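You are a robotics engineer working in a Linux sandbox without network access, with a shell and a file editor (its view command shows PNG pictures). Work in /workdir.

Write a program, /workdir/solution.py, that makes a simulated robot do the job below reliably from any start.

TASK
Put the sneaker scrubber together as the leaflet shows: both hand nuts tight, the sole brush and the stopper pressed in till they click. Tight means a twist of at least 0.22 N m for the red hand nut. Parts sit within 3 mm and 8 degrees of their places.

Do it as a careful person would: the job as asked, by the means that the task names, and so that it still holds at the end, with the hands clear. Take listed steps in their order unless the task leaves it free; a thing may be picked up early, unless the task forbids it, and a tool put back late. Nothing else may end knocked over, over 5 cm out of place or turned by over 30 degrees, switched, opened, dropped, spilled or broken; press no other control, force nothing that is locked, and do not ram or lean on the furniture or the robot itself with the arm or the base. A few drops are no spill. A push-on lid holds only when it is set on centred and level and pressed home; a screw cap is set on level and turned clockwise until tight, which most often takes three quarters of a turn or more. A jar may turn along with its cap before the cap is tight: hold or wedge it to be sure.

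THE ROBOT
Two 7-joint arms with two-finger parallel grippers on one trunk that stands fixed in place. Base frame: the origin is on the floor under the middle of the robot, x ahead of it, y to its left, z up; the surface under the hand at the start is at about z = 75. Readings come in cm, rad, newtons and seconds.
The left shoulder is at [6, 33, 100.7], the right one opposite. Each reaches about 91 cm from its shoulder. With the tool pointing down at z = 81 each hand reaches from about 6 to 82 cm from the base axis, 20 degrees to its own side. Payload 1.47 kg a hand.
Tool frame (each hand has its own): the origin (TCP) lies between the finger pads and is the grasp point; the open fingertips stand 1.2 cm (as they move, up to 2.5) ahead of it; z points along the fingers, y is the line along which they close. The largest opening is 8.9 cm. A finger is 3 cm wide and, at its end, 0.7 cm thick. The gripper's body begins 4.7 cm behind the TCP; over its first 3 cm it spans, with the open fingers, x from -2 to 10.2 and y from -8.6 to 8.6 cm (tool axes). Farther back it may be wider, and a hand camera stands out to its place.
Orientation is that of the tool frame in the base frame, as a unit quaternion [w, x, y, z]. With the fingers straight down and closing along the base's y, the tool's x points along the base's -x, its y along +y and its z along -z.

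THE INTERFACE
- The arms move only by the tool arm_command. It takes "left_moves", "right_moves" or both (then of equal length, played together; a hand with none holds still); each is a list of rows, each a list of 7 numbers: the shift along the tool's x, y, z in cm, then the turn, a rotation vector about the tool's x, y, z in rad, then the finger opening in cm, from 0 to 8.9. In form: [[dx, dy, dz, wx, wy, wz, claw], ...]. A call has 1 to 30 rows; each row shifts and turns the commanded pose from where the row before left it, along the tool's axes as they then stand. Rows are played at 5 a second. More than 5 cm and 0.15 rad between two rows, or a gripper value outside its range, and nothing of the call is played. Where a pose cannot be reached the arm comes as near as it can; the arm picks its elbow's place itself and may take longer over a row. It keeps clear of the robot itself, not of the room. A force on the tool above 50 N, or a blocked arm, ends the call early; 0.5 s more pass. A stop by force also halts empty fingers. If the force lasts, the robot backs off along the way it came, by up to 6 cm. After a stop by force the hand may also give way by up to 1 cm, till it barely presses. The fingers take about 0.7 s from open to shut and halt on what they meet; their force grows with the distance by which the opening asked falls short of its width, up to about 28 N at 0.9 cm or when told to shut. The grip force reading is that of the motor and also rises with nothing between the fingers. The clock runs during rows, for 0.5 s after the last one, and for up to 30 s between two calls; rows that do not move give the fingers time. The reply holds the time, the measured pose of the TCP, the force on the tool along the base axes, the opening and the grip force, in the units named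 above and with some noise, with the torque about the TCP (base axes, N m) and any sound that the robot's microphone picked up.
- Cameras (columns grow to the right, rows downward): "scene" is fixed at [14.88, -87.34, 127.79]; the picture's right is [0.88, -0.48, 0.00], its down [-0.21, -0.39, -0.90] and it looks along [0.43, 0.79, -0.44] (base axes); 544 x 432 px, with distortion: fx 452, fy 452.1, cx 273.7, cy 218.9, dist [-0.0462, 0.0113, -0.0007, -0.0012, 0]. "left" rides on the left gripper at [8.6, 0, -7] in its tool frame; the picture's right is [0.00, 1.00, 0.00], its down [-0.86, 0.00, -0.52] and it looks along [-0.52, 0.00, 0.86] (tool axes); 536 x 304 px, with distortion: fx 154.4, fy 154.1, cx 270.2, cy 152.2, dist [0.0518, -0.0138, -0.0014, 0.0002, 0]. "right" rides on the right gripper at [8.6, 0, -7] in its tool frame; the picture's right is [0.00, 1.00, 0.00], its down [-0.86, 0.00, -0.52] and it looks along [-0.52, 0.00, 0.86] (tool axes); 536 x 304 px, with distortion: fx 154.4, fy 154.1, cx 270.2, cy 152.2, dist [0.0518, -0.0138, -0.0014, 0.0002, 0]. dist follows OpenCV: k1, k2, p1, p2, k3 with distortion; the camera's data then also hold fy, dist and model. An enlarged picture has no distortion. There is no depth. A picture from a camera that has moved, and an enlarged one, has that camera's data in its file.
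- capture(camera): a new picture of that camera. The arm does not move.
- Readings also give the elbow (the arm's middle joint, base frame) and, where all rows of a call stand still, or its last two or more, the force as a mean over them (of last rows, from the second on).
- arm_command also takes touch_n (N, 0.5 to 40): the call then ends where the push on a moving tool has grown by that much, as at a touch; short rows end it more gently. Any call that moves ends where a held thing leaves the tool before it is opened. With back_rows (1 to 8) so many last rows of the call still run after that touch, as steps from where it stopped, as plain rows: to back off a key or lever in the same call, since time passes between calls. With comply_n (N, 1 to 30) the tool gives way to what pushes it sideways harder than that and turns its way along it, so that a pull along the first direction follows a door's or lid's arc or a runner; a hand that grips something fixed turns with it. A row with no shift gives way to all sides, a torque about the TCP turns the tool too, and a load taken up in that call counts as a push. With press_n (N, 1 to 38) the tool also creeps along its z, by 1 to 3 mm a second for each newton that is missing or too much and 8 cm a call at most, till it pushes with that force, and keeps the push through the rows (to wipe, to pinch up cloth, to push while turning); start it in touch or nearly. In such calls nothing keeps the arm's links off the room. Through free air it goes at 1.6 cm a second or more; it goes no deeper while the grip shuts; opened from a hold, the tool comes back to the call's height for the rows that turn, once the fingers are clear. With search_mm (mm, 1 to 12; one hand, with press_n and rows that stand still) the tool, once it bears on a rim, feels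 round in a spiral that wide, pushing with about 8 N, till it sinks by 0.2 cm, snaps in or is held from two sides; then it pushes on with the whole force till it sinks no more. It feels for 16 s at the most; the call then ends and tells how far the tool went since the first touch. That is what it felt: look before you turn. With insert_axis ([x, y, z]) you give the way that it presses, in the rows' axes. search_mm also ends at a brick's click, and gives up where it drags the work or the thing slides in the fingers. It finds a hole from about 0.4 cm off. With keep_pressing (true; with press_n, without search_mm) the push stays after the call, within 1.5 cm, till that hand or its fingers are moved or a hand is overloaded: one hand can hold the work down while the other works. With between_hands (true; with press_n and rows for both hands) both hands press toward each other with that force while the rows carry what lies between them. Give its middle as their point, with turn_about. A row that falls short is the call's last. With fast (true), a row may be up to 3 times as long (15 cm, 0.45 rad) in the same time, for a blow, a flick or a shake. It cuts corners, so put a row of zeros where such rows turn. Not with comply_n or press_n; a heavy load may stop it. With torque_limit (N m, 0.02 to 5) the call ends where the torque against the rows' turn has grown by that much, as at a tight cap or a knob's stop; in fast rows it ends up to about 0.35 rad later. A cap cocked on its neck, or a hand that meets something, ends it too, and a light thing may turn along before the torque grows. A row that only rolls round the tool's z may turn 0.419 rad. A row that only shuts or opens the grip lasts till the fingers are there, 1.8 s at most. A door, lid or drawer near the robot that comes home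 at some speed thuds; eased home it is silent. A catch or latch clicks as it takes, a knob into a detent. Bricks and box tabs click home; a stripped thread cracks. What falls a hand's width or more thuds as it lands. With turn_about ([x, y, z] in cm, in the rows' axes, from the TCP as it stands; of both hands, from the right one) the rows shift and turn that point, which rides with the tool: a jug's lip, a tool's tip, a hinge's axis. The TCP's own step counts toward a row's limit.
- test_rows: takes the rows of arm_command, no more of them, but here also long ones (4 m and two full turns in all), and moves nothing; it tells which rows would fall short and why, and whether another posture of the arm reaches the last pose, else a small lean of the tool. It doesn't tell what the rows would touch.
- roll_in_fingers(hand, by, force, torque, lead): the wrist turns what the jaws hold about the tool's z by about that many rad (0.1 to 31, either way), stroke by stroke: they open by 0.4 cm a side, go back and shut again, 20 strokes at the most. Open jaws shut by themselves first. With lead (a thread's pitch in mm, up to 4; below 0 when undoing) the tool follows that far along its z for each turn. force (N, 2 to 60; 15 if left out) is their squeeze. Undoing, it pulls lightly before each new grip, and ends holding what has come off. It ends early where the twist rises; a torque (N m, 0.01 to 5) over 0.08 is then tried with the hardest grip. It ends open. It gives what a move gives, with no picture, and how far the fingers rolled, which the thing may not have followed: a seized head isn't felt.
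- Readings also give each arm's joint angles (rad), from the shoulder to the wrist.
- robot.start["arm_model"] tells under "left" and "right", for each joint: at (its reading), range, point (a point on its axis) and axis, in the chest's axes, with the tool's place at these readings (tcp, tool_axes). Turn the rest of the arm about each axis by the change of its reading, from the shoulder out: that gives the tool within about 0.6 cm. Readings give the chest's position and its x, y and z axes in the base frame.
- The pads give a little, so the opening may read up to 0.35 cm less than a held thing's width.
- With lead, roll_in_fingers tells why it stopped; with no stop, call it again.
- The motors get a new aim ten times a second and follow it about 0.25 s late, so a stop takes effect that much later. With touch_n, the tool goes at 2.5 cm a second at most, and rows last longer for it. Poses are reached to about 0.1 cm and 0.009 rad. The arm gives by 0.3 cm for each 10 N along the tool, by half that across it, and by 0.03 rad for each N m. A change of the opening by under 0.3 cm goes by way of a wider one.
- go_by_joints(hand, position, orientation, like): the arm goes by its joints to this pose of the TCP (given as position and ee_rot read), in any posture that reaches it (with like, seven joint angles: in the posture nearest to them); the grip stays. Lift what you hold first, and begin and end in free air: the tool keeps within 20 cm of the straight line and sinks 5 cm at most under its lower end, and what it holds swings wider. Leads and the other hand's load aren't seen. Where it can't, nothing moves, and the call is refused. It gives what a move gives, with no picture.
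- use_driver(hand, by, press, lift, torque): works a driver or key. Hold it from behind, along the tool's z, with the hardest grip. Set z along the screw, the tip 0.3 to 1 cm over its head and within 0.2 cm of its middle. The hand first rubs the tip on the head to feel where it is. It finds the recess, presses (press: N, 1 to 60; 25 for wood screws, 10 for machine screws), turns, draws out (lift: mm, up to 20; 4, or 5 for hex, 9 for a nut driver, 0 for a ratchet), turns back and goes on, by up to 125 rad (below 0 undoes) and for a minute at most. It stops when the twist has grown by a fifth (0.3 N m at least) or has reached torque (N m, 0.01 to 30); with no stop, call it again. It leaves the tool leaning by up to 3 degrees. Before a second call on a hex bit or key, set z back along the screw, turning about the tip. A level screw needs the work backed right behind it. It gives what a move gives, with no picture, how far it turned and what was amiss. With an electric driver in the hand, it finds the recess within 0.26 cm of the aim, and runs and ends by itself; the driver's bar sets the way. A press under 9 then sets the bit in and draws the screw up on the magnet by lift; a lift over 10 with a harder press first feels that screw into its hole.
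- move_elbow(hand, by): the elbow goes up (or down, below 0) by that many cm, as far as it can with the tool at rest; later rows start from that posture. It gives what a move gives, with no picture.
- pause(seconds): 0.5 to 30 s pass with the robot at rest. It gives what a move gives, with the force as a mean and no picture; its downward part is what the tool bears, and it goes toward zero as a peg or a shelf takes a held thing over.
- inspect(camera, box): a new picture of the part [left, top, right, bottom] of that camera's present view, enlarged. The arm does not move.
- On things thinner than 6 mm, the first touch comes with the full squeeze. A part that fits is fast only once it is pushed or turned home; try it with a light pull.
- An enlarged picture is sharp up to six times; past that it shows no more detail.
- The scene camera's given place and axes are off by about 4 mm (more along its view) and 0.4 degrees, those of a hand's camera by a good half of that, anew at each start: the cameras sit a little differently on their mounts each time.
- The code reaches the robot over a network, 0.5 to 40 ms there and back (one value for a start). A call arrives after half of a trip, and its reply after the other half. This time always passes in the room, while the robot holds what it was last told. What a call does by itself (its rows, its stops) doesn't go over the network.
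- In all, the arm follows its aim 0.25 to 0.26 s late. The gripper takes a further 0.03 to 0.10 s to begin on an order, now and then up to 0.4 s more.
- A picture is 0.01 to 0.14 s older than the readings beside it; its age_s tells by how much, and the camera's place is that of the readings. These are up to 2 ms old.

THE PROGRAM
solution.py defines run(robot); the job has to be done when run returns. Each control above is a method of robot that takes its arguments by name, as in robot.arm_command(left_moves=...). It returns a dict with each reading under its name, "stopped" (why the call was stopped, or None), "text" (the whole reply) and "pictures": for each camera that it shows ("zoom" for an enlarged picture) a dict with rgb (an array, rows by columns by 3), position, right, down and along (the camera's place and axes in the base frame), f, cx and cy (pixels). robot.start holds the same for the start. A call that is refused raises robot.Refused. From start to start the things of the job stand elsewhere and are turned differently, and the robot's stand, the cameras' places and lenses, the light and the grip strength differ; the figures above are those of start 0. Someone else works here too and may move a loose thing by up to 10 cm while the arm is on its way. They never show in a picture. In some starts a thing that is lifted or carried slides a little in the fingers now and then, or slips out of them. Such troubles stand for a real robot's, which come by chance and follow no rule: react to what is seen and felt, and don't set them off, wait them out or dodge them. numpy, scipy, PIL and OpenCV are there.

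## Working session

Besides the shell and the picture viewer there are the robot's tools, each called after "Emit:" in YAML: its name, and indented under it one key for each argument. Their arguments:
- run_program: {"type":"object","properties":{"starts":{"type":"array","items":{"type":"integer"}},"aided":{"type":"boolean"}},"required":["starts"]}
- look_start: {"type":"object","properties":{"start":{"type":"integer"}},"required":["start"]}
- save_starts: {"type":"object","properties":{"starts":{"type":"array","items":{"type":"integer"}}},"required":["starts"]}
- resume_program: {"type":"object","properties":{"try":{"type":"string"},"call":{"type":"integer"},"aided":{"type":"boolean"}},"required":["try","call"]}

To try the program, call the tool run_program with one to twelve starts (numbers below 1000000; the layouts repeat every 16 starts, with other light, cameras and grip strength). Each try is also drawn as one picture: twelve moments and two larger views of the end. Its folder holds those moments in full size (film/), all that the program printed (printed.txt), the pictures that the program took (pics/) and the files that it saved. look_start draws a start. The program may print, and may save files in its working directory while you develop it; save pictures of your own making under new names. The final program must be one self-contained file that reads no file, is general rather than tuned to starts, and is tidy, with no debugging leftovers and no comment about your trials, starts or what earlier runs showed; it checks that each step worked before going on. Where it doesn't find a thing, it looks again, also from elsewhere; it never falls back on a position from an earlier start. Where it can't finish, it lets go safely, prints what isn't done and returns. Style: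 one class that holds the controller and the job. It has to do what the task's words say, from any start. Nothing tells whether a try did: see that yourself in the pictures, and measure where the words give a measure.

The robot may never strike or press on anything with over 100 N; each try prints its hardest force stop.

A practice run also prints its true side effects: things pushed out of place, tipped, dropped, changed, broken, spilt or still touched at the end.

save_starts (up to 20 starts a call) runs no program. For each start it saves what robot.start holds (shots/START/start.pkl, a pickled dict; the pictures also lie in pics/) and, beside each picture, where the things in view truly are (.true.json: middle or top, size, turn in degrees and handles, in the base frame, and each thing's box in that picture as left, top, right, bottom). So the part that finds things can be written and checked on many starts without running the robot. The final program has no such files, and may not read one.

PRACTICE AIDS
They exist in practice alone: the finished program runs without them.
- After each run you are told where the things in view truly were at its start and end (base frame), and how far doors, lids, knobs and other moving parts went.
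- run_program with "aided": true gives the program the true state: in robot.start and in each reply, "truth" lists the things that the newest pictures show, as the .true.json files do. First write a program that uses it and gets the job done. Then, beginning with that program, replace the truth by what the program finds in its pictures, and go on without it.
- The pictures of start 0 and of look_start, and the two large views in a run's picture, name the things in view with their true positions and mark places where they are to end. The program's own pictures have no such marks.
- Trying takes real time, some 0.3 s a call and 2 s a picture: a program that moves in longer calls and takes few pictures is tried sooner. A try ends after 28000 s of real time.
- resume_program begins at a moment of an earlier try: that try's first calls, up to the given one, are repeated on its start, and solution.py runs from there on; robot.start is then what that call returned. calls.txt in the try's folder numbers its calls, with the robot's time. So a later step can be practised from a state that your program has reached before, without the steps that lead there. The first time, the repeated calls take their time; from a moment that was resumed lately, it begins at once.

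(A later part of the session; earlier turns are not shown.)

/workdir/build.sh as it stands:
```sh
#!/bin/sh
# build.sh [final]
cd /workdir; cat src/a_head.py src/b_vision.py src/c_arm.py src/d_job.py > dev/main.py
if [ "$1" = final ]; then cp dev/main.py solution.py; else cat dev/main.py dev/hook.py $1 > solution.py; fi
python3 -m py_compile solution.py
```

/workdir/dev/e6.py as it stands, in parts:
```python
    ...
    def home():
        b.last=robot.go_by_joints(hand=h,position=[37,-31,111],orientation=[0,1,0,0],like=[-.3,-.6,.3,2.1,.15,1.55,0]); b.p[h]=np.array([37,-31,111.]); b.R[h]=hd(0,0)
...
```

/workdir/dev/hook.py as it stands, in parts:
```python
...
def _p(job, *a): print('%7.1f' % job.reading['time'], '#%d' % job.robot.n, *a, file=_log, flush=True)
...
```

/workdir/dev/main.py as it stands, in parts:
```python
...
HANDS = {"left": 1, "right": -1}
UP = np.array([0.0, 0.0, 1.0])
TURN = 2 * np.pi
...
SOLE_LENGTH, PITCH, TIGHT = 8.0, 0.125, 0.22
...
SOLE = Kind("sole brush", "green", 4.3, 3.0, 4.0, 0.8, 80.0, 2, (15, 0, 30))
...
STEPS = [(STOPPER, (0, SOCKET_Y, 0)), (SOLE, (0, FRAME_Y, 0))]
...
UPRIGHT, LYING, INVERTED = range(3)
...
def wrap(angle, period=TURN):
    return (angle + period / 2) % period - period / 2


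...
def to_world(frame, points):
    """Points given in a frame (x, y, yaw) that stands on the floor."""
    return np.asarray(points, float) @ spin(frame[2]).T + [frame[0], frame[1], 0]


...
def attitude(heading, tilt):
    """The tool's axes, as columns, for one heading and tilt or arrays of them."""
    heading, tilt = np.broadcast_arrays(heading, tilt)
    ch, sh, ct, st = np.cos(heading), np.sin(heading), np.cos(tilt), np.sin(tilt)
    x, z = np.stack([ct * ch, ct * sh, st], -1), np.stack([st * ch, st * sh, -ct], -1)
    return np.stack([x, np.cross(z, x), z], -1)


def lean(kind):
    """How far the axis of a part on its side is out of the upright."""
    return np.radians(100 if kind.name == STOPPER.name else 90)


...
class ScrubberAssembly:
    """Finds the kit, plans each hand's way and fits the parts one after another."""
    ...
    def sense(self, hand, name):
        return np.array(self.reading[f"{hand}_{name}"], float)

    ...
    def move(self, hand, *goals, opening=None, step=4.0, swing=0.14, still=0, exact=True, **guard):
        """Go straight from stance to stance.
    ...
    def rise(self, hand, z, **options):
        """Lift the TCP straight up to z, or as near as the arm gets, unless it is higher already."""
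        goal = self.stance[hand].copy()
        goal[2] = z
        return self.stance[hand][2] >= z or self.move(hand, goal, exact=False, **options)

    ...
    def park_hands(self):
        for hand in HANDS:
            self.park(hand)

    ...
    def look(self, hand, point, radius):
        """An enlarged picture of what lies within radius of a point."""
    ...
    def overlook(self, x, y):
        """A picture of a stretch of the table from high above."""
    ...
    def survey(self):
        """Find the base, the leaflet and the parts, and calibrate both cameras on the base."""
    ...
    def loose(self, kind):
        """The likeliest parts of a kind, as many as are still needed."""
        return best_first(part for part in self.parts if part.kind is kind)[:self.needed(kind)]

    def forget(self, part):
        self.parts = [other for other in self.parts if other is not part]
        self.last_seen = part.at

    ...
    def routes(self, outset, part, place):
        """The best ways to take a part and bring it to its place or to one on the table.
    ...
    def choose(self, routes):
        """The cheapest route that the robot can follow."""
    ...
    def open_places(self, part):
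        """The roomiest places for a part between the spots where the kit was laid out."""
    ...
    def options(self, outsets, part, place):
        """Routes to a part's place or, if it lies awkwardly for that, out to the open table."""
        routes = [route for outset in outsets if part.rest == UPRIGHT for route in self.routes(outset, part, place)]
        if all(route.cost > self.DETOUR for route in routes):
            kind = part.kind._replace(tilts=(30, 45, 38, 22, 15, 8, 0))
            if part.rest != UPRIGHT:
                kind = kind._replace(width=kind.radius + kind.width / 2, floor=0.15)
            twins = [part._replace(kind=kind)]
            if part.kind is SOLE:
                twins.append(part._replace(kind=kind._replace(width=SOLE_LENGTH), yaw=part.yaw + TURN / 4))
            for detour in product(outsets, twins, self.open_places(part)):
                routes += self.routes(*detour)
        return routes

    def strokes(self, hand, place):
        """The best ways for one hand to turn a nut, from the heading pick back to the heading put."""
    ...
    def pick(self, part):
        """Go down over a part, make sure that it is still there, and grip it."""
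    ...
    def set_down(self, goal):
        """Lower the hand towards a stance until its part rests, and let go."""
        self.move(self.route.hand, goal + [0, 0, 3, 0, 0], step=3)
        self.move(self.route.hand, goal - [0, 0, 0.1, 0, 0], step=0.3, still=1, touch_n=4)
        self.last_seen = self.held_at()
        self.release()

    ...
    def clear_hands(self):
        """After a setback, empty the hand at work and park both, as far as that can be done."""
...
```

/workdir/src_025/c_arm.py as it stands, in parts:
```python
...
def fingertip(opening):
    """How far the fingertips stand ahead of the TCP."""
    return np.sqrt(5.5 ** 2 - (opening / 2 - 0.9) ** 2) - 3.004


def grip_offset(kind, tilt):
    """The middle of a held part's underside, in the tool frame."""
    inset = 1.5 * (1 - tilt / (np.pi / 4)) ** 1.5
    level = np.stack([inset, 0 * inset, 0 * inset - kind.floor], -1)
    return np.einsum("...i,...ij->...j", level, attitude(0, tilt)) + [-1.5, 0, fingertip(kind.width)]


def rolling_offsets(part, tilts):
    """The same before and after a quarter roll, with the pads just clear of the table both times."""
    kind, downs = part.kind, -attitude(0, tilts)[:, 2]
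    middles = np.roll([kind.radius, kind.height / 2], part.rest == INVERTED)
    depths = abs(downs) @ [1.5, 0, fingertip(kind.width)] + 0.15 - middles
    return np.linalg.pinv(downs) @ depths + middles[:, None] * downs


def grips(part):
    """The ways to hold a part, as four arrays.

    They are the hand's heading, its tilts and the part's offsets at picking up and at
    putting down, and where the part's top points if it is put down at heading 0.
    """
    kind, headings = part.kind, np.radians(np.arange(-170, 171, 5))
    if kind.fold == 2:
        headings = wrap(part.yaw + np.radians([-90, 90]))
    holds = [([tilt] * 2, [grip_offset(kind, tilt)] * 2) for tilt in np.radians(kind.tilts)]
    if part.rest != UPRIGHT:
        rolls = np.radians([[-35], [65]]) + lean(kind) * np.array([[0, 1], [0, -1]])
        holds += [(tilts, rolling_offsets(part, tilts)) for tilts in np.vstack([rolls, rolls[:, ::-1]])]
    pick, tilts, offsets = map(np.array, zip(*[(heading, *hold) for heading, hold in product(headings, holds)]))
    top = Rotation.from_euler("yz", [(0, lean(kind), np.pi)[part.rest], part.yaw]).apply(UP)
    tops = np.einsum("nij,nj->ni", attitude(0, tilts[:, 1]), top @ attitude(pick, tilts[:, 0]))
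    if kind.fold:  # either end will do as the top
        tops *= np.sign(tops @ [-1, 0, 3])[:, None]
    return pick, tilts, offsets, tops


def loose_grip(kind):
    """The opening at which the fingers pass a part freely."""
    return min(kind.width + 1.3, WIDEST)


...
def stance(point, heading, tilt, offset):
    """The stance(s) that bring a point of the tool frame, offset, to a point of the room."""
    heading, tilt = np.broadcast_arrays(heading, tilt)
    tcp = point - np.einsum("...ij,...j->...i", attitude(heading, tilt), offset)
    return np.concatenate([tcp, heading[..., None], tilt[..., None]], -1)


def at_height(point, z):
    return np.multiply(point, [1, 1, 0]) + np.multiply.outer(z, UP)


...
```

View /tmp/ends.png

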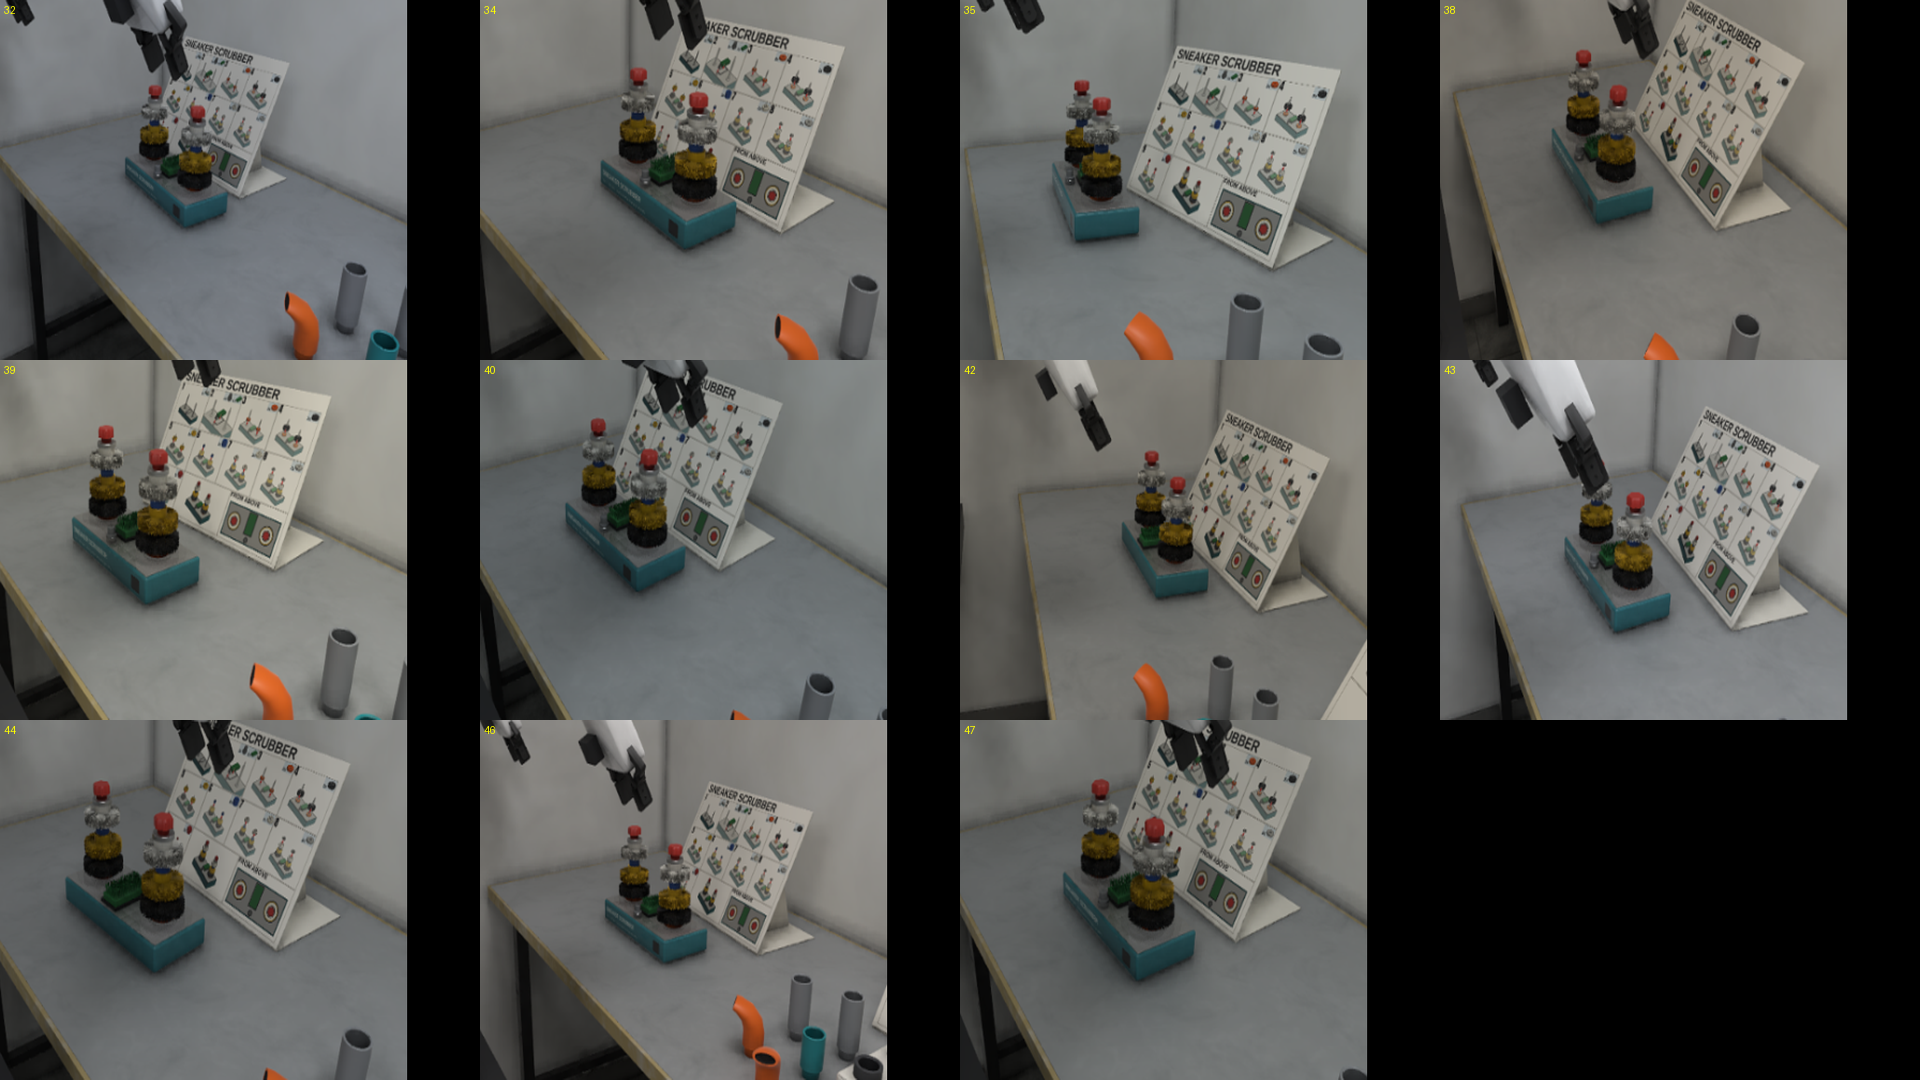

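```bash
cd /workdir && cat dev/x_tumble.py; echo -----; cat dev/x_drop.py; echo -----; cat dev/ed.py; echo -----; cat dev/util.py; echo ----; cat dev/chain.py; cat dev/RUNS; cat dev/tp.py
```

```text
def run(robot):
    job = ScrubberAssembly(robot); R = job.robot
    rng = np.random.default_rng(int(1000 * abs(robot.start["left_position"][0])))
    for hand in HANDS: job.rise(hand, 111.0)
    def truth(kind):
        return [(t['centre'], t['tilt']) for t in R.truth if kind.name.split()[0] in t['name'] and kind.name.split()[-1] in t['name']]
    pick = job.pick
    def dropping(part):
        t = _time.process_time()
        pick(part); r = job.route
        print('  picked', part.kind.name, 'rest', part.rest, part.at[:2], 'tilt %.0f' % np.degrees(r.tilt), 'final' if r.final else 'detour')
        if r.final:
            job.drops += 1
            job.move(r.hand, r.way.grasp + [0, 0, rng.uniform(4, 8), 0, rng.uniform(-1.3, -1.0)], step=3, exact=False)
            job.move(r.hand, opening=6, still=3)
            r.source = None; raise RuntimeError('DROPPED')
    job.pick = dropping
    for i, count in ((0, 1), (8, 2), (14, 3), (15, 2)):
        job.drops = 0; job.todo = [s for s in STEPS if s == STEPS[i] or s[0] is not STEPS[i][0]]
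        job.posts = lambda part=None, place=None: np.array([[*o.at[:2], o.kind.radius, o.at[2] + o.kind.height] for o in job.parts if o.score > 0.55 and not (part and o.at is part.at)] + [[*to_world(job.base, (x, 0, 0))[:2], 0.7, 95] for x in (9.2, -9.2) if (x, 0, 0) != place])
        kind = STEPS[i][0]
        if kind is not STOPPER: job.todo = list(STEPS)
        for _ in range(9):
            if job.drops >= count + 1: break
            job.attempt(*STEPS[i]); _p(job, 'TRUTH', truth(kind))
            if job.route is None and len(job.loose(kind)) < job.needed(kind): return
-----

def run(robot):
    job = ScrubberAssembly(robot); R = job.robot
    rng = np.random.default_rng(int(1000 * abs(robot.start["left_position"][0])))
    for hand in HANDS: job.rise(hand, 111.0)
    for hand in HANDS: job.park(hand)
    job.survey()
    def truth(kind):
        return [(t['centre'], t['tilt'], t['yaw']) for t in R.truth if kind.name.split()[0] in t['name'] and kind.name.split()[-1] in t['name']]
    order = [STEPS[i] for i in (0, 0, 1, 1, 14, 15, 14, 8, 9, 8, 4, 5, 6, 7, 10, 11, 12, 13, 2, 3)]
    for kind, place in order:
        try:
            for hand in HANDS: job.park(hand)
            job.route = None
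            if not job.loose(kind): continue
            job.pick(job.approach(kind, place))
            r = job.route; k = rng.integers(6, 14)
            real = R.r.arm_command
            class Fake:
                def __getattr__(s, n): return getattr(robot, n)
                def arm_command(s, **kw):
                    rows = kw[r.hand + '_moves'][:k + 1]
                    for row in rows[-2:]: row[6] = min(8.9, kind.width + 1.5)
                    return real(**{r.hand + '_moves': rows})
            R.r = Fake()
            try: job.move(r.hand, r.over, r.above, step=3)
            finally: R.r = robot
            job.resync(r.hand); job.opening[r.hand] = 8
            at = job.held_at()
            for hand in HANDS: job.park(hand)
            v = job.overlook(*np.clip(at[:2], (36, -42), (76, 30)))
            job.note_parts([v], [TABLE, PLATE])
            _p(job, 'DROP', kind.name, 'row', k, 'from', r.source, 'at', at, truth(kind))
            bad = [t for t in R.truth if t['tilt'] > 5 and not (t['tilt'] > 175 and ('ring' in t['name'] or 'spacer' in t['name']))]
            job.parts = [p for p in job.parts if not any(np.linalg.norm(p.at[:2] - t['centre'][:2]) < 1.5 for t in bad)]
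        except (RuntimeError, robot.Refused) as e:
            job.clear_hands()
    seen = {}
    for x, y in [(58, 30), (75, 30), (40, 30), (58, -40), (40, -40), (40, -3), (58, -3), (75, -3), (75, -40)]:
        job.overlook(x, y); _p(job, 'TILE', x, y)
        for t in R.truth: seen[t['name'], round(t['centre'][0]), round(t['centre'][1])] = t
    for t in seen.values():
        if t['tilt'] > 5:
            print(t['name'], t['centre'], t['tilt'])
            c = np.array(t['centre']); hand = 'left' if c[1] > 5 else 'right'
            if c[2] < 70: continue
            try:
                job.use(hand)
                job.move(hand, stance(at_height(c, 111.0), 0.0, 0.6, CAMERA_AT), opening=WIDEST, still=3, exact=False)
                job.look(hand, c, 6); _p(job, 'CLOSE', t)
            except (RuntimeError, robot.Refused) as e: pass
-----
def sub(f,*pairs):
    s=open(f).read()
    for a,b in pairs:
        assert s.count(a)==1,(a,s.count(a))
        s=s.replace(a,b)
    open(f,'w').write(s)
def between(f,a,b,new):
    s=open(f).read();i=s.index(a);k=s.index(b,i) if b else len(s)
    open(f,'w').write(s[:i]+new+s[k:])
J='src/d_job.py'
-----
import sys,pickle,numpy as np,cv2
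sys.path.insert(0,'/workdir/dev')
from lib0 import *
np.set_printoptions(precision=3,suppress=True,linewidth=160)
def load(f): return pickle.load(open(f,'rb'))
def rect(c,o,ex,ey,xr,yr,s,grid=1,gain=1.):
    xs=np.arange(xr[0],xr[1],1/s);ys=np.arange(yr[0],yr[1],1/s)
    P=np.asarray(o,float)+xs[None,:,None]*np.asarray(ex,float)+ys[:,None,None]*np.asarray(ey,float)
    uv=proj(c,P).astype(np.float32)
    im=cv2.remap(c['rgb'][...,::-1].copy(),uv[...,0],uv[...,1],cv2.INTER_CUBIC)
    im=np.clip(im*gain,0,255).astype(np.uint8)
    if grid:
        ov=im.copy()
        for x in np.arange(np.ceil(xr[0]/grid)*grid,xr[1],grid):
            u=int(round((x-xr[0])*s)); cv2.line(ov,(u,0),(u,im.shape[0]),(0,255,255)); cv2.putText(im,f'{x:g}',(u+1,10),0,.38,(0,0,255));cv2.putText(ov,f'{x:g}',(u+1,10),0,.38,(0,0,255))
        for y in np.arange(np.ceil(yr[0]/grid)*grid,yr[1],grid):
            v=int(round((y-yr[0])*s)); cv2.line(ov,(0,v),(im.shape[1],v),(0,255,255)); cv2.putText(im,f'{y:g}',(0,v-2),0,.38,(0,0,255));cv2.putText(ov,f'{y:g}',(0,v-2),0,.38,(0,0,255))
        im=cv2.addWeighted(im,.75,ov,.25,0)
    return im
def tile(ims,cols):
    h=max(i.shape[0] for i in ims);w=max(i.shape[1] for i in ims)
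    W=np.zeros((h*((len(ims)+cols-1)//cols),w*cols,3),np.uint8)
    for k,i in enumerate(ims):
        if i.ndim==2: i=np.dstack([i]*3)
        W[h*(k//cols):h*(k//cols)+i.shape[0],w*(k%cols):w*(k%cols)+i.shape[1]]=i
    return W
----
from dev.tp import *
from multiprocessing import Pool
def one(a):
    d,seed=a; rng=np.random.default_rng(seed+hash(int(d.split('start')[1]))*100)
    j=fromrun(d);i=rng.choice([0,0,8,9,14,15,14,15])
    for _ in range(i):
        k,pl=j.todo[0];side=to_world(j.base,pl)[1]-j.base[1]
        j.forget(sorted(j.loose(k),key=lambda p:-side*p.at[1])[0]);j.todo.pop(0)
    k,pl=j.todo[0];side=to_world(j.base,pl)[1]-j.base[1];p=sorted(j.loose(k),key=lambda p:-side*p.at[1])[0]
    for _ in range(400):
        at=p.at+rng.uniform(0,1)*(at_height(to_world(j.base,pl),75)-p.at)+rng.uniform(0,10)*spin(rng.uniform(0,7))[:,0]
        a,b,_=to_frame(j.base,at);be,asd,_=to_frame(j.leaflet,at)
        gap=min([outside(abs(a)-14.5,abs(b)-6.5),outside(-be,abs(asd)-21),j.wall-at[1],at[0]-26,90-np.hypot(*at[:2]),j.room(at[None])[0]]+[np.linalg.norm(o.at-at)-o.kind.radius for o in j.parts if o is not p])-k.radius
        if gap>0.3: break
    j.forget(p);p=p._replace(at=at,yaw=rng.uniform(0,TURN),rest=INVERTED if k is not BLUE and rng.random()<.35 else LYING)
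    o=f'{d[-2:]} {k.name[:4]} gap {gap:.1f}'
    for go in range(6):
        o+=f' | {"ULI"[p.rest]} {p.at[:2].round()} {np.degrees(wrap(p.yaw)):.0f}'
        R=sorted(j.options(j.OUTSETS,p,pl),key=lambda r:r.cost)
        if not R: return -1,o+' NONE'
        r=R[0]
        if r.final: return go,o
        o+=f' {r.hand[0]} {np.degrees([r.tilt,r.way.home[4]]).round()} c{r.cost:.0f}'
        ax={0:UP,2:-UP,1:Rotation.from_euler('yz',[lean(k),p.yaw]).apply(UP)}[p.rest]
        ax=attitude(*r.way.home[3:])@(ax@attitude(*r.way.grasp[3:]))
        p=p._replace(at=at_height(to_world(j.base,r.place),75),yaw=np.arctan2(ax[1],ax[0])+rng.normal(0,.1),rest=LYING if abs(ax[2])<.5 else UPRIGHT if ax[2]>0 or k.fold else INVERTED)
    return -2,o+' LOOP'
if __name__=='__main__':
    cv2.setNumThreads(1)
    with Pool() as P: R=P.map(one,[(d,s) for s in range(int(sys.argv[1])) for d in sys.argv[2:]],1)
    print(np.unique([r[0] for r in R],return_counts=True))
    for r in [r for r in R if r[0]<0 or r[0]>3][:30]: print(r[1][:260])
runs/014_start16 runs/018_start33 runs/016_start18 runs/017_start19 runs/018_start36 runs/018_start37 runs/017_start22 runs/014_start23 runs/018_start24 runs/014_start25 runs/018_start26 runs/016_start27 runs/017_start28 runs/018_start29 runs/017_start30 runs/018_start31
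import pickle,time,sys
from dev.main import *
from lay import truth
np.set_printoptions(precision=2,suppress=True,linewidth=170)
def mk(s):
    st=pickle.load(open(f'shots/{s}/start.pkl','rb'))
    j=ScrubberAssembly(SimpleNamespace(start=st)); j.reading=dict(st)
    for h in HANDS:
        home=np.array([46.0, 31.0 * HANDS[h], 110.0, 0.0, 0.5]);q=np.array([j.EASY])
        for _ in range(4): q=follow(j.arms[h],q,home[None])
        j.reading[h+'_joint angles']=q[0]; j.stance[h]=home
    return j
def fill(j,s):
    for t in truth(s):
        if t['name']=='scrubber base': j.base=np.array([*t['centre'][:2],np.radians(t['yaw'])]);continue
        k=[k for k in KINDS if t['name'].split()[0]==k.name.split()[0] or t['name'].endswith(k.name)][0]
        j.parts.append(SimpleNamespace(kind=k,at=np.array([*t['centre'][:2],75]),yaw=np.radians(t['yaw']),score=.8))
    j.leaflet=np.array([min(j.base[0]+18,83),j.base[1],0])
def sim(j,verbose=True):
    o=[]
    while j.todo:
        k,pl=j.todo[0];side=to_world(j.base,pl)[1]-j.base[1]
        for part in sorted(j.loose(k),key=lambda p:-side*p.at[1])[:1]:
            R=sorted([r for h in j.OUTSETS for r in j.routes(h,part,pl)],key=lambda r:r.cost)
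            j.parts=[p for p in j.parts if p is not part]
            if not R: o.append(f'{k.name[:4]} NONE {part.at[:2]}')
            elif R[0].cost>12 or R[0].posture is j.TUCKED or round(np.degrees(R[0].tilt))!=k.tilts[0]: r=R[0];o.append(f'{k.name[:4]} {r.hand[0]}{"T"*(r.posture is j.TUCKED)} {r.cost:.0f} {np.degrees([r.tilt,r.pick,r.put]).round().astype(int)}')
        if k is NUT:
            R=sorted([r for h in HANDS for r in j.strokes(h,pl)],key=lambda r:r.cost)
            o.append('scr NONE' if not R else f'scr {R[0].hand[0]} {np.degrees([R[0].tilt,R[0].pick,R[0].put]).round().astype(int)}')
        j.todo.pop(0)
    return o

import glob,os
def fromrun(d):
    s=int(d.split('start')[1]);j=mk(s%16)
    st=pickle.load(open(sorted(glob.glob(d+'/state*.pkl'))[0],'rb'));j.base=st['base'];j.mounts=st['mounts']
    V=[]
    for f in sorted(glob.glob(d+'/v*.pkl'))[:9]:
        v=pickle.load(open(f,'rb'));v['rgb']=np.float32(v['rgb']/v['white']);v.setdefault('middle',v['eye']*[1,1,0]-[1,0,0]);V.append(mounted(v,j.mounts[v['hand']]))
    c=d+'/cache2.pkl'
    if not os.path.exists(c):
        j.leaflet=find_leaflet(V,j.base);j.note_parts(V,[TABLE])
        pickle.dump((j.leaflet,[dict(p._asdict(),kind=KINDS.index(p.kind)) for p in j.parts],find_wall(V,[p.at for p in j.parts]),find_clutter(V,[p.at for p in j.parts],j.parts)),open(c,'wb'))
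    j.leaflet,P,j.wall,j.clutter=pickle.load(open(c,'rb'));j.parts=[Part(**dict(p,kind=KINDS[p['kind']])) for p in P];j.berths=[p.at for p in j.parts]
    return j
if __name__=='__main__':
  for d in sys.argv[1:]:
    j=fromrun(d);t=time.time();print(d[-8:],len(j.parts),j.wall,'; '.join(sim(j)),round(time.time()-t))
```

```bash
cd /workdir && cat dev/show.py dev/moved.py; grep -l "sole brush" runs/*/log.txt | wc -l; grep -h "spot sole" runs/*/log.txt | wc -l
```

```text
import sys,glob
from dev.util import *
d=sorted(glob.glob(f'runs/{sys.argv[1]}*'))[0]
ims=[]
for n in sys.argv[4:]:
    dd=d
    if ':' in n: r,n=n.split(':'); dd=sorted(glob.glob(f'runs/{r}*'))[0]
    v=load(f'{dd}/v{int(n):04d}.pkl');im=np.uint8(255*(v['rgb'][...,::-1]/255.)**.7);sc=float(sys.argv[3])
    im=cv2.resize(im,None,fx=sc,fy=sc,interpolation=cv2.INTER_AREA);cv2.putText(im,n,(3,14),0,.5,(0,0,255));ims.append(im)
cv2.imwrite('m1.png',tile(ims,int(sys.argv[2])))
from dev.tp import *
import copy
rng=np.random.default_rng(0);bad=0;n=0
for d in sys.argv[2:]:
  for it in range(int(sys.argv[1])):
    j=fromrun(d);i=rng.integers(16)
    for _ in range(i):
        k,pl=j.todo[0];side=to_world(j.base,pl)[1]-j.base[1]
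        j.forget(sorted(j.loose(k),key=lambda p:-side*p.at[1])[0]);j.todo.pop(0)
    k,pl=j.todo[0];side=to_world(j.base,pl)[1]-j.base[1];p=sorted(j.loose(k),key=lambda p:-side*p.at[1])[0]
    for _ in range(200):
        at=p.at+rng.uniform(4,10)*spin(rng.uniform(0,7))[:,0]
        a,b,_=to_frame(j.base,at);be,asd,_=to_frame(j.leaflet,at);D,g=j.clutter
        gap=min([outside(abs(a)-14.5,abs(b)-6.5),outside(-be,abs(asd)-21),j.wall-at[1],at[0]-26,90-np.hypot(*at[:2]),map_coordinates(D,((at[:2]-g.origin)*g.scale)[:,None],order=1)[0]]+[np.linalg.norm(o.at-at)-o.kind.radius for o in j.parts if o is not p])-k.radius
        if gap>(0.8 if k is not SOLE else -0.5): break
    j.forget(p);p=p._replace(at=at);n+=1
    R=sorted(j.options(j.OUTSETS,p,pl),key=lambda r:r.cost)
    if R and R[0].place!=pl: print('   detour',d[-2:],k.name,at[:2],'->',to_world(j.base,R[0].place)[:2],round(R[0].cost),[round(r.cost) for r in R if r.place==pl][:1],flush=True)
    if not R: bad+=1;print(d[-2:],k.name,at[:2],'base',j.base,'leaf',j.leaflet,'gap %.1f'%gap,flush=True)
print(bad,n)
45
118
```

```bash
cd /workdir && python3 - <<'E'
from dev.ed import *
sub('src/c_arm.py',
 ("fingertip(kind.width)] + 0.15 - middles","fingertip(kind.width)] + kind.floor - middles"),
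 ("""    if kind.fold == 2:
        headings = wrap(part.yaw + np.radians([-90, 90]))
""","""    crosswise = kind.fold == 2 and kind.width < SOLE_LENGTH
    if kind.fold == 2:
        headings = wrap(part.yaw + np.radians([-90, 90] if crosswise else [0, 180]))
"""),
 ("    if part.rest != UPRIGHT:\n        rolls","    if part.rest != UPRIGHT and not crosswise:\n        rolls"),
 ("    if kind.fold:  # either","    if kind.fold == 6:  # either"))
sub(J,("""            if part.rest != UPRIGHT:
                kind = kind._replace(width=kind.radius + kind.width / 2, floor=0.15)
            twins = [part._replace(kind=kind)]
            if part.kind is SOLE:
                twins.append(part._replace(kind=kind._replace(width=SOLE_LENGTH), yaw=part.yaw + TURN / 4))
            for detour in product(outsets, twins, self.open_places(part)):
                routes += self.routes(*detour)
""","""            if part.kind is SOLE:
                shapes = [dict(radius=SOLE.width / 2, width=width) for width in (SOLE.width, SOLE_LENGTH)]
            else:
                shapes = [{} if part.rest == UPRIGHT else dict(width=kind.radius + kind.width / 2, floor=0.15)]
            for outset, shape, spot in product(outsets, shapes, self.open_places(part)):
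                routes += self.routes(outset, part._replace(kind=kind._replace(**shape)), spot)
"""))
E
cat > dev/x_sole.py <<'E'

def run(robot):
    job = ScrubberAssembly(robot); R = job.robot
    rng = np.random.default_rng(int(1000 * abs(robot.start["left_position"][0])))
    for hand in HANDS: job.rise(hand, 111.0)
    job.park_hands(); job.survey(); job.park_hands()
    def truth():
        return [t for t in R.truth if 'sole' in t['name']]
    p = job.loose(SOLE)[0]; job.forget(p); p = p._replace(rest=INVERTED)
    for go in range(4):
        try:
            job.route = r = job.choose(job.options(job.OUTSETS, p, STEPS[1][1]))
            job.move(r.hand, r.way.over, opening=loose_grip(r.kind), still=3)
            job.look(r.hand, p.at + 3 * UP, 8.3); _p(job, 'OVER', truth())
            job.pick(p)
            job.move(r.hand, r.way.lifted, r.way.above, step=3)
            _p(job, 'roll', np.degrees([r.tilt, r.way.home[4]]), r.kind.width, job.sense(r.hand, 'gripper_width'))
            job.set_down(r.way.home)
        except RuntimeError as e:
            print(e); job.clear_hands(); return
        job.park_hands()
        ax = {0: UP, 2: -UP, 1: Rotation.from_euler('yz', [lean(SOLE), p.yaw]).apply(UP)}[p.rest]
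        ax = attitude(*r.way.home[3:]) @ (ax @ attitude(*r.way.grasp[3:]))
        at = at_height(to_world(job.base, r.place), 75)
        rest = LYING if abs(ax[2]) < .5 else INVERTED
        p = p._replace(at=at, rest=rest, yaw=np.arctan2(ax[1], ax[0]) if rest == LYING else p.yaw + r.put - r.pick)
        for k in range(3):
            job.overlook(*np.clip(at[:2] + (k > 0) * rng.uniform(-1, 1, 2) * [11, 20], (36, -42), (76, 26))); _p(job, 'FAR', p.at, np.degrees(p.yaw), truth())
            job.park_hands()
        t = truth()[0]; p = p._replace(at=at_height(t['centre'], 75)); print(t['centre'], t['tilt'], t['yaw'])
        hand = 'left' if at[1] > 5 else 'right'
        for k in range(2):
            tilt = rng.uniform(.25, 1.1)
            job.move(hand, stance(at_height(p.at + rng.uniform(-2, 2, 3), 98.5), rng.uniform(-.9, .9), tilt, grip_offset(SOLE, .3)), opening=8.9, still=3, exact=False)
            job.look(hand, p.at + 3 * UP, 8.3); _p(job, 'NEAR', truth())
        job.park_hands()
E
./build.sh dev/x_sole.py
```

```text
(no output)
```

Emit:
run_program:
  starts: [41,0,4,7,10]
  aided: true

```text
start 41: the program ran to its end; ended at 268 s after 159 calls; force stops 0; side effects: none; picture: runs/026_start41/film.png
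truly, at the start (base frame, cm): scrubber base middle [61.0, -6.0, 85.0], turned -90.0 degrees; orange splash ring middle [39.7, -18.2, 75.5], turned -19.0 degrees; orange splash ring middle [68.8, 15.0, 75.5], turned -137.0 degrees; black brush middle [56.0, 17.2, 76.6], turned -68.0 degrees; black brush middle [53.0, -41.6, 76.6], turned -100.0 degrees; yellow brush middle [42.2, -27.6, 76.6], turned -79.0 degrees; yellow brush middle [49.1, 29.3, 76.6], turned 10.0 degrees; blue spacer middle [75.4, -9.6, 75.9], turned 114.0 degrees; blue spacer middle [64.2, -43.5, 75.9], turned 130.0 degrees; white brush middle [43.1, 14.8, 76.6], turned -161.0 degrees; white brush middle [53.6, -30.1, 76.6], turned 161.0 degrees; steel clamp ring middle [41.4, -44.8, 75.4], turned -161.0 degrees; steel clamp ring middle [71.4, 27.5, 75.4], turned -95.0 degrees; red hand nut middle [47.2, -9.9, 76.2], turned 173.0 degrees; red hand nut middle [46.6, -17.1, 76.2], turned -129.0 degrees; green sole brush middle [48.4, -2.1, 76.5], turned 1.0 degrees
truly, at the end (base frame, cm): scrubber base middle [61.0, -6.0, 85.0], turned -90.0 degrees; orange splash ring middle [39.7, -18.2, 75.5], turned -19.0 degrees; orange splash ring middle [68.8, 15.0, 75.5], turned -137.0 degrees; black brush middle [56.0, 17.2, 76.6], turned -68.0 degrees; black brush middle [53.0, -41.6, 76.6], turned -100.0 degrees; yellow brush middle [42.2, -27.6, 76.6], turned -79.0 degrees; yellow brush middle [49.1, 29.3, 76.6], turned 10.0 degrees; blue spacer middle [75.4, -9.6, 75.9], turned 114.0 degrees; blue spacer middle [64.2, -43.5, 75.9], turned 130.0 degrees; white brush middle [43.1, 14.8, 76.6], turned -161.0 degrees; white brush middle [53.6, -30.1, 76.6], turned 161.0 degrees; steel clamp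 ring middle [41.4, -44.8, 75.4], turned -161.0 degrees; steel clamp ring middle [71.4, 27.5, 75.4], turned -95.0 degrees; red hand nut middle [47.2, -9.9, 76.2], turned 173.0 degrees; red hand nut middle [46.6, -17.1, 76.2], turned -129.0 degrees; green sole brush middle [60.3, 28.4, 77.0], turned 90.0 degrees
[44.4, 5.5, 77.0] 90 90.0
[60.3, 28.5, 77.0] 90 90.0
[60.3, 28.3, 77.0] 90 90.0
[60.3, 28.4, 77.0] 90 90.0

start 0: the program ran to its end; ended at 262 s after 159 calls; force stops 0; side effects: none; picture: runs/026_start0/film.png
truly, at the start (base frame, cm): scrubber base middle [69.9, -5.7, 85.0], turned -95.0 degrees; orange splash ring middle [42.6, -16.0, 75.5], turned 163.0 degrees; orange splash ring middle [76.4, 18.5, 75.5], turned -110.0 degrees; black brush middle [63.4, 21.0, 76.6], turned -91.0 degrees; black brush middle [70.4, -45.1, 76.6], turned -89.0 degrees; yellow brush middle [46.5, -41.5, 76.6], turned 170.0 degrees; yellow brush middle [47.7, 35.5, 76.6], turned -61.0 degrees; blue spacer middle [44.9, -5.6, 75.9], turned -98.0 degrees; blue spacer middle [74.8, -25.4, 75.9], turned -158.0 degrees; white brush middle [47.4, 21.6, 76.6], turned -160.0 degrees; white brush middle [64.6, -32.5, 76.6], turned -94.0 degrees; steel clamp ring middle [47.4, -25.0, 75.4], turned -125.0 degrees; steel clamp ring middle [72.3, 28.8, 75.4], turned -160.0 degrees; red hand nut middle [46.7, 7.2, 76.2], turned 43.0 degrees; red hand nut middle [81.6, -22.0, 76.2], turned 17.0 degrees; green sole brush middle [51.6, -13.7, 76.5], turned -21.0 degrees
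truly, at the end (base frame, cm): scrubber base middle [69.9, -5.7, 85.0], turned -95.0 degrees; orange splash ring middle [42.6, -16.0, 75.5], turned 163.0 degrees; orange splash ring middle [76.4, 18.5, 75.5], turned -110.0 degrees; black brush middle [63.4, 21.0, 76.6], turned -91.0 degrees; black brush middle [70.4, -45.1, 76.6], turned -89.0 degrees; yellow brush middle [46.5, -41.5, 76.6], turned 170.0 degrees; yellow brush middle [47.7, 35.5, 76.6], turned -61.0 degrees; blue spacer middle [44.9, -5.6, 75.9], turned -98.0 degrees; blue spacer middle [74.8, -25.4, 75.9], turned -158.0 degrees; white brush middle [47.4, 21.6, 76.6], turned -160.0 degrees; white brush middle [64.6, -32.5, 76.6], turned -94.0 degrees; steel clamp ring middle [47.4, -25.0, 75.4], turned -125.0 degrees; steel clamp ring middle [72.3, 28.8, 75.4], turned -160.0 degrees; red hand nut middle [46.7, 7.2, 76.2], turned 43.0 degrees; red hand nut middle [81.6, -22.0, 76.2], turned 17.0 degrees; green sole brush middle [51.7, -13.8, 76.5], turned 84.0 degrees
[51.7, -13.5, 77.0] 90 -95.0
[51.8, -13.6, 76.5] 180 -95.0
[51.5, -15.5, 77.0] 102 -96.0
[51.7, -13.8, 76.5] 0 84.0

start 4: the program ran to its end; ended at 295 s after 161 calls; force stops 0; side effects: none; picture: runs/026_start4/film.png
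truly, at the start (base frame, cm): scrubber base middle [55.0, 1.1, 85.0], turned -98.0 degrees; orange splash ring middle [31.8, -13.3, 75.5], turned 0.0 degrees; orange splash ring middle [60.3, 22.4, 75.5], turned -173.0 degrees; black brush middle [52.7, 33.7, 76.6], turned -28.0 degrees; black brush middle [46.0, -34.5, 76.6], turned -113.0 degrees; yellow brush middle [62.5, -23.6, 76.6], turned 96.0 degrees; yellow brush middle [79.3, 25.8, 76.6], turned -76.0 degrees; blue spacer middle [67.9, -0.4, 75.9], turned 148.0 degrees; blue spacer middle [60.4, -44.1, 75.9], turned 25.0 degrees; white brush middle [32.8, 27.9, 76.6], turned 16.0 degrees; white brush middle [50.1, -23.3, 76.6], turned -107.0 degrees; steel clamp ring middle [39.6, -20.6, 75.4], turned -2.0 degrees; steel clamp ring middle [36.2, 16.9, 75.4], turned 97.0 degrees; red hand nut middle [42.7, 12.0, 76.2], turned -157.0 degrees; red hand nut middle [70.3, -34.5, 76.2], turned 62.0 degrees; green sole brush middle [38.8, 3.4, 76.5], turned -41.0 degrees
truly, at the end (base frame, cm): scrubber base middle [55.0, 1.1, 85.0], turned -98.0 degrees; orange splash ring middle [31.8, -13.3, 75.5], turned 0.0 degrees; orange splash ring middle [60.3, 22.4, 75.5], turned -173.0 degrees; black brush middle [52.7, 33.7, 76.6], turned -28.0 degrees; black brush middle [46.0, -34.5, 76.6], turned -113.0 degrees; yellow brush middle [62.5, -23.6, 76.6], turned 96.0 degrees; yellow brush middle [79.3, 25.8, 76.6], turned -76.0 degrees; blue spacer middle [67.9, -0.4, 75.9], turned 148.0 degrees; blue spacer middle [60.4, -44.1, 75.9], turned 25.0 degrees; white brush middle [32.8, 27.9, 76.6], turned 16.0 degrees; white brush middle [50.1, -23.3, 76.6], turned -107.0 degrees; steel clamp ring middle [39.6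, -20.6, 75.4], turned -2.0 degrees; steel clamp ring middle [36.2, 16.9, 75.4], turned 97.0 degrees; red hand nut middle [42.7, 12.0, 76.2], turned -157.0 degrees; red hand nut middle [70.3, -34.5, 76.2], turned 62.0 degrees; green sole brush middle [58.3, -34.5, 76.5], turned 82.0 degrees
[36.3, 3.6, 77.0] 90 82.0
[36.3, 3.5, 76.5] 180 -98.0
[36.3, 3.5, 77.0] 90 -98.0
[58.3, -34.5, 76.5] 0 82.0

start 7: the program ran to its end; ended at 277 s after 160 calls; force stops 0; side effects: none; picture: runs/026_start7/film.png
truly, at the start (base frame, cm): scrubber base middle [48.5, -9.2, 85.0], turned -88.0 degrees; orange splash ring middle [31.5, -13.0, 75.5], turned 36.0 degrees; orange splash ring middle [72.6, 21.2, 75.5], turned 116.0 degrees; black brush middle [48.1, 15.7, 76.6], turned -92.0 degrees; black brush middle [33.2, -43.7, 76.6], turned 132.0 degrees; yellow brush middle [34.3, -24.9, 76.6], turned -57.0 degrees; yellow brush middle [40.0, 27.4, 76.6], turned -96.0 degrees; blue spacer middle [61.6, -7.3, 75.9], turned -19.0 degrees; blue spacer middle [61.9, -41.8, 75.9], turned 21.0 degrees; white brush middle [34.4, 9.7, 76.6], turned -83.0 degrees; white brush middle [50.9, -35.1, 76.6], turned 163.0 degrees; steel clamp ring middle [50.4, -47.1, 75.4], turned -94.0 degrees; steel clamp ring middle [53.0, 25.0, 75.4], turned -112.0 degrees; red hand nut middle [56.7, 13.0, 76.2], turned -45.0 degrees; red hand nut middle [62.4, -25.6, 76.2], turned -77.0 degrees; green sole brush middle [30.7, -3.1, 76.5], turned 54.0 degrees
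truly, at the end (base frame, cm): scrubber base middle [48.5, -9.2, 85.0], turned -88.0 degrees; orange splash ring middle [31.5, -13.0, 75.5], turned 36.0 degrees; orange splash ring middle [72.6, 21.2, 75.5], turned 116.0 degrees; black brush middle [48.1, 15.7, 76.6], turned -92.0 degrees; black brush middle [33.2, -43.7, 76.6], turned 132.0 degrees; yellow brush middle [34.3, -24.9, 76.6], turned -57.0 degrees; yellow brush middle [40.0, 27.4, 76.6], turned -96.0 degrees; blue spacer middle [61.6, -7.3, 75.9], turned -19.0 degrees; blue spacer middle [61.9, -41.8, 75.9], turned 21.0 degrees; white brush middle [34.4, 9.7, 76.6], turned -83.0 degrees; white brush middle [50.9, -35.1, 76.6], turned 163.0 degrees; steel clamp ring middle [50.4, -47.1, 75.4], turned -94.0 degrees; steel clamp ring middle [53.0, 25.0, 75.4], turned -112.0 degrees; red hand nut middle [56.7, 13.0, 76.2], turned -45.0 degrees; red hand nut middle [62.4, -25.6, 76.2], turned -77.0 degrees; green sole brush middle [30.9, -2.9, 77.0], turned -89.0 degrees
[30.8, -2.9, 77.0] 90 91.0
[42.0, -39.3, 77.0] 90 91.0
[30.9, -2.9, 76.5] 180 92.0
[30.9, -2.9, 77.0] 90 -89.0

start 10: the program ran to its end; ended at 276 s after 159 calls; force stops 0; side effects: none; picture: runs/026_start10/film.png
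truly, at the start (base frame, cm): scrubber base middle [67.7, -5.7, 85.0], turned 92.0 degrees; orange splash ring middle [50.4, -20.3, 75.5], turned 175.0 degrees; orange splash ring middle [80.6, 21.0, 75.5], turned 156.0 degrees; black brush middle [57.2, 16.2, 76.6], turned -70.0 degrees; black brush middle [54.7, -41.0, 76.6], turned 162.0 degrees; yellow brush middle [41.8, -42.2, 76.6], turned 25.0 degrees; yellow brush middle [53.5, 31.0, 76.6], turned -151.0 degrees; blue spacer middle [40.5, 0.8, 75.9], turned -97.0 degrees; blue spacer middle [70.8, -44.4, 75.9], turned -46.0 degrees; white brush middle [42.4, 20.1, 76.6], turned -84.0 degrees; white brush middle [60.1, -29.1, 76.6], turned -104.0 degrees; steel clamp ring middle [48.0, -13.3, 75.4], turned -55.0 degrees; steel clamp ring middle [63.3, 27.2, 75.4], turned 108.0 degrees; red hand nut middle [36.7, 6.8, 76.2], turned 0.0 degrees; red hand nut middle [50.9, -28.9, 76.2], turned 28.0 degrees; green sole brush middle [52.6, 0.4, 76.5], turned 104.0 degrees
truly, at the end (base frame, cm): scrubber base middle [67.7, -5.7, 85.0], turned 92.0 degrees; orange splash ring middle [50.4, -20.3, 75.5], turned 175.0 degrees; orange splash ring middle [80.6, 21.0, 75.5], turned 156.0 degrees; black brush middle [57.2, 16.2, 76.6], turned -70.0 degrees; black brush middle [54.7, -41.0, 76.6], turned 162.0 degrees; yellow brush middle [41.8, -42.2, 76.6], turned 25.0 degrees; yellow brush middle [53.5, 31.0, 76.6], turned -151.0 degrees; blue spacer middle [40.5, 0.8, 75.9], turned -97.0 degrees; blue spacer middle [70.8, -44.4, 75.9], turned -46.0 degrees; white brush middle [42.4, 20.1, 76.6], turned -84.0 degrees; white brush middle [60.1, -29.1, 76.6], turned -104.0 degrees; steel clamp ring middle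 [48.0, -13.3, 75.4], turned -55.0 degrees; steel clamp ring middle [63.3, 27.2, 75.4], turned 108.0 degrees; red hand nut middle [36.7, 6.8, 76.2], turned 0.0 degrees; red hand nut middle [50.9, -28.9, 76.2], turned 28.0 degrees; green sole brush middle [40.6, -24.4, 76.5], turned -87.0 degrees
[47.7, -5.6, 77.0] 90 -88.0
[40.6, -24.4, 76.5] 180 93.0
[40.6, -24.3, 77.0] 90 92.0
[40.6, -24.4, 76.5] 0 -87.0
```

```bash
cd /workdir; for s in 41 0 4 7 10; do echo == $s; grep -h "route\|roll\|stop at\|SETBACK" runs/026_start$s/log.txt | cut -c1-170; done; grep -h "FAR\|NEAR\|OVER" runs/026_start4/log.txt | cut -c1-260 | head -8;  python3 -m dev.show 026_start4 4 0.8 $(grep -h "FAR\|NEAR\|OVER" runs/026_start4/log.txt | sed 's/.*#\([0-9]*\) .*/\1/' | sed -n 2,21p)
```

```text
== 41
   73.4 #44 route sole brush right dq 0.00 cost 94.8 tilt/pick/put [ 65.   0. -90.] ('DETOUR', array([44.41,  5.51,  0.  ]))
   90.1 #51 roll [ 65. -25.] 8.0 8.0
  120.8 #73 route sole brush left dq 0.02 cost 78.7 tilt/pick/put [ 15. -90. -90.] ('DETOUR', array([60.28, 28.37,  0.  ]))
  143.0 #80 roll [15. 15.] 8.0 7.99
  170.5 #102 route sole brush left dq 0.01 cost 76.7 tilt/pick/put [ 15. -90. -90.] ('DETOUR', array([60.28, 28.37,  0.  ]))
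  190.8 #109 roll [15. 15.] 8.0 8.01
  219.4 #131 route sole brush left dq 0.00 cost 76.7 tilt/pick/put [ 15. -90. -90.] ('DETOUR', array([60.28, 28.37,  0.  ]))
  239.6 #138 roll [15. 15.] 8.0 7.99
== 0
   72.7 #44 route sole brush right dq 0.01 cost 78.7 tilt/pick/put [ 55. -21.  85.] ('DETOUR', array([ 51.69, -13.52,   0.  ]))
   89.3 #51 roll [ 55. -35.] 8.0 8.01
  119.2 #73 route sole brush right dq 0.01 cost 21.0 tilt/pick/put [55. 85. 85.] ('DETOUR', array([ 51.69, -13.52,   0.  ]))
  136.6 #80 roll [ 55. -35.] 8.0 8.02
  165.3 #102 route sole brush right dq 0.01 cost 78.8 tilt/pick/put [55. 85. 85.] ('DETOUR', array([ 51.69, -13.52,   0.  ]))
  182.0 #109 roll [ 55. -35.] 8.0 8.0
  209.8 #131 route sole brush right dq 0.01 cost 21.3 tilt/pick/put [-35. -95. -95.] ('DETOUR', array([ 51.69, -13.52,   0.  ]))
  231.2 #138 roll [-35.  55.] 8.0 8.02
== 4
   74.3 #44 route sole brush right dq 0.01 cost 88.2 tilt/pick/put [-35. 139.  82.] ('DETOUR', array([36.28,  3.58,  0.  ]))
   91.5 #51 roll [-35.  55.] 8.0 8.02
  125.8 #74 route sole brush leftT dq 0.04 cost 33.9 tilt/pick/put [-35.  82. -98.] ('DETOUR', array([36.28,  3.58,  0.  ]))
  150.6 #82 roll [-35.  55.] 8.0 7.99
  186.9 #104 route sole brush left dq 0.02 cost 81.1 tilt/pick/put [-35. -98. -98.] ('DETOUR', array([36.28,  3.58,  0.  ]))
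  208.7 #111 roll [-35.  55.] 8.0 7.99
  244.9 #133 route sole brush right dq 0.01 cost 23.8 tilt/pick/put [65. 82. 82.] ('DETOUR', array([ 58.25, -34.51,   0.  ]))
  268.2 #140 roll [ 65. -25.] 8.0 7.99
== 7
   72.3 #43 route sole brush right dq 0.01 cost 90.6 tilt/pick/put [ -35. -126.   91.] ('DETOUR', array([30.82, -2.94,  0.  ]))
   93.6 #51 roll [-35.  55.] 8.0 7.98
  129.9 #73 route sole brush right dq 0.01 cost 77.5 tilt/pick/put [8. 1. 1.] ('DETOUR', array([ 42.04, -39.35,   0.  ]))
  146.0 #80 roll [8. 8.] 4.0 2.99
  172.9 #102 route sole brush right dq 0.01 cost 52.1 tilt/pick/put [-35.  91.  91.] ('DETOUR', array([30.82, -2.94,  0.  ]))
  195.4 #109 roll [-35.  55.] 8.0 8.0
  227.2 #131 route sole brush right dq 0.01 cost 88.4 tilt/pick/put [-35. -89.  91.] ('DETOUR', array([30.82, -2.94,  0.  ]))
  246.4 #139 roll [-35.  55.] 8.0 8.01
== 10
   70.2 #43 route sole brush right dq 0.01 cost 81.5 tilt/pick/put [-35. 104.  92.] ('DETOUR', array([47.7 , -5.63,  0.  ]))
   86.0 #50 roll [-35.  55.] 8.0 8.01
  116.0 #72 route sole brush right dq 0.01 cost 20.7 tilt/pick/put [-35.  92. -88.] ('DETOUR', array([ 40.58, -24.39,   0.  ]))
  142.5 #80 roll [-35.  55.] 8.0 8.0
  172.0 #102 route sole brush right dq 0.01 cost 77.5 tilt/pick/put [ 65. -88. -88.] ('DETOUR', array([ 40.58, -24.39,   0.  ]))
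  194.4 #109 roll [ 65. -25.] 8.0 7.99
  226.4 #131 route sole brush right dq 0.01 cost 18.1 tilt/pick/put [ 65. -88. -88.] ('DETOUR', array([ 40.58, -24.39,   0.  ]))
  248.8 #138 roll [ 65. -25.] 8.0 7.98
   79.7 #46 OVER [{'name': 'green sole brush', 'centre': [38.8, 3.4, 76.5], 'size': [4.0, 8.0, 3.0], 'yaw': -41.0, 'tilt': 0, 'foot_top_z': [75.0, 78.0]}]
  106.1 #59 FAR [36.28  3.58 75.  ] 81.68122178501832 [{'name': 'green sole brush', 'centre': [36.3, 3.6, 77.0], 'size': [4.0, 8.0, 3.0], 'yaw': 82.0, 'tilt': 90, 'foot_top_z': [75.0, 79.0]}]
  110.2 #62 FAR [36.28  3.58 75.  ] 81.68122178501832 [{'name': 'green sole brush', 'centre': [36.3, 3.6, 77.0], 'size': [4.0, 8.0, 3.0], 'yaw': 82.0, 'tilt': 90, 'foot_top_z': [75.0, 79.0]}]
  113.6 #65 FAR [36.28  3.58 75.  ] 81.68122178501832 [{'name': 'green sole brush', 'centre': [36.3, 3.6, 77.0], 'size': [4.0, 8.0, 3.0], 'yaw': 82.0, 'tilt': 90, 'foot_top_z': [75.0, 79.0]}]
  118.2 #68 NEAR [{'name': 'green sole brush', 'centre': [36.3, 3.6, 77.0], 'size': [4.0, 8.0, 3.0], 'yaw': 82.0, 'tilt': 90, 'foot_top_z': [75.0, 79.0]}]
  120.8 #70 NEAR [{'name': 'green sole brush', 'centre': [36.3, 3.6, 77.0], 'size': [4.0, 8.0, 3.0], 'yaw': 82.0, 'tilt': 90, 'foot_top_z': [75.0, 79.0]}]
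  129.2 #76 OVER [{'name': 'green sole brush', 'centre': [36.3, 3.6, 77.0], 'size': [4.0, 8.0, 3.0], 'yaw': 82.0, 'tilt': 90, 'foot_top_z': [75.0, 79.0]}]
  166.2 #90 FAR [36.28  3.58 75.  ] -98.31877821498168 [{'name': 'green sole brush', 'centre': [36.3, 3.5, 76.5], 'size': [4.0, 8.0, 3.0], 'yaw': -98.0, 'tilt': 180, 'foot_top_z': [75.0, 78.0]}]
```

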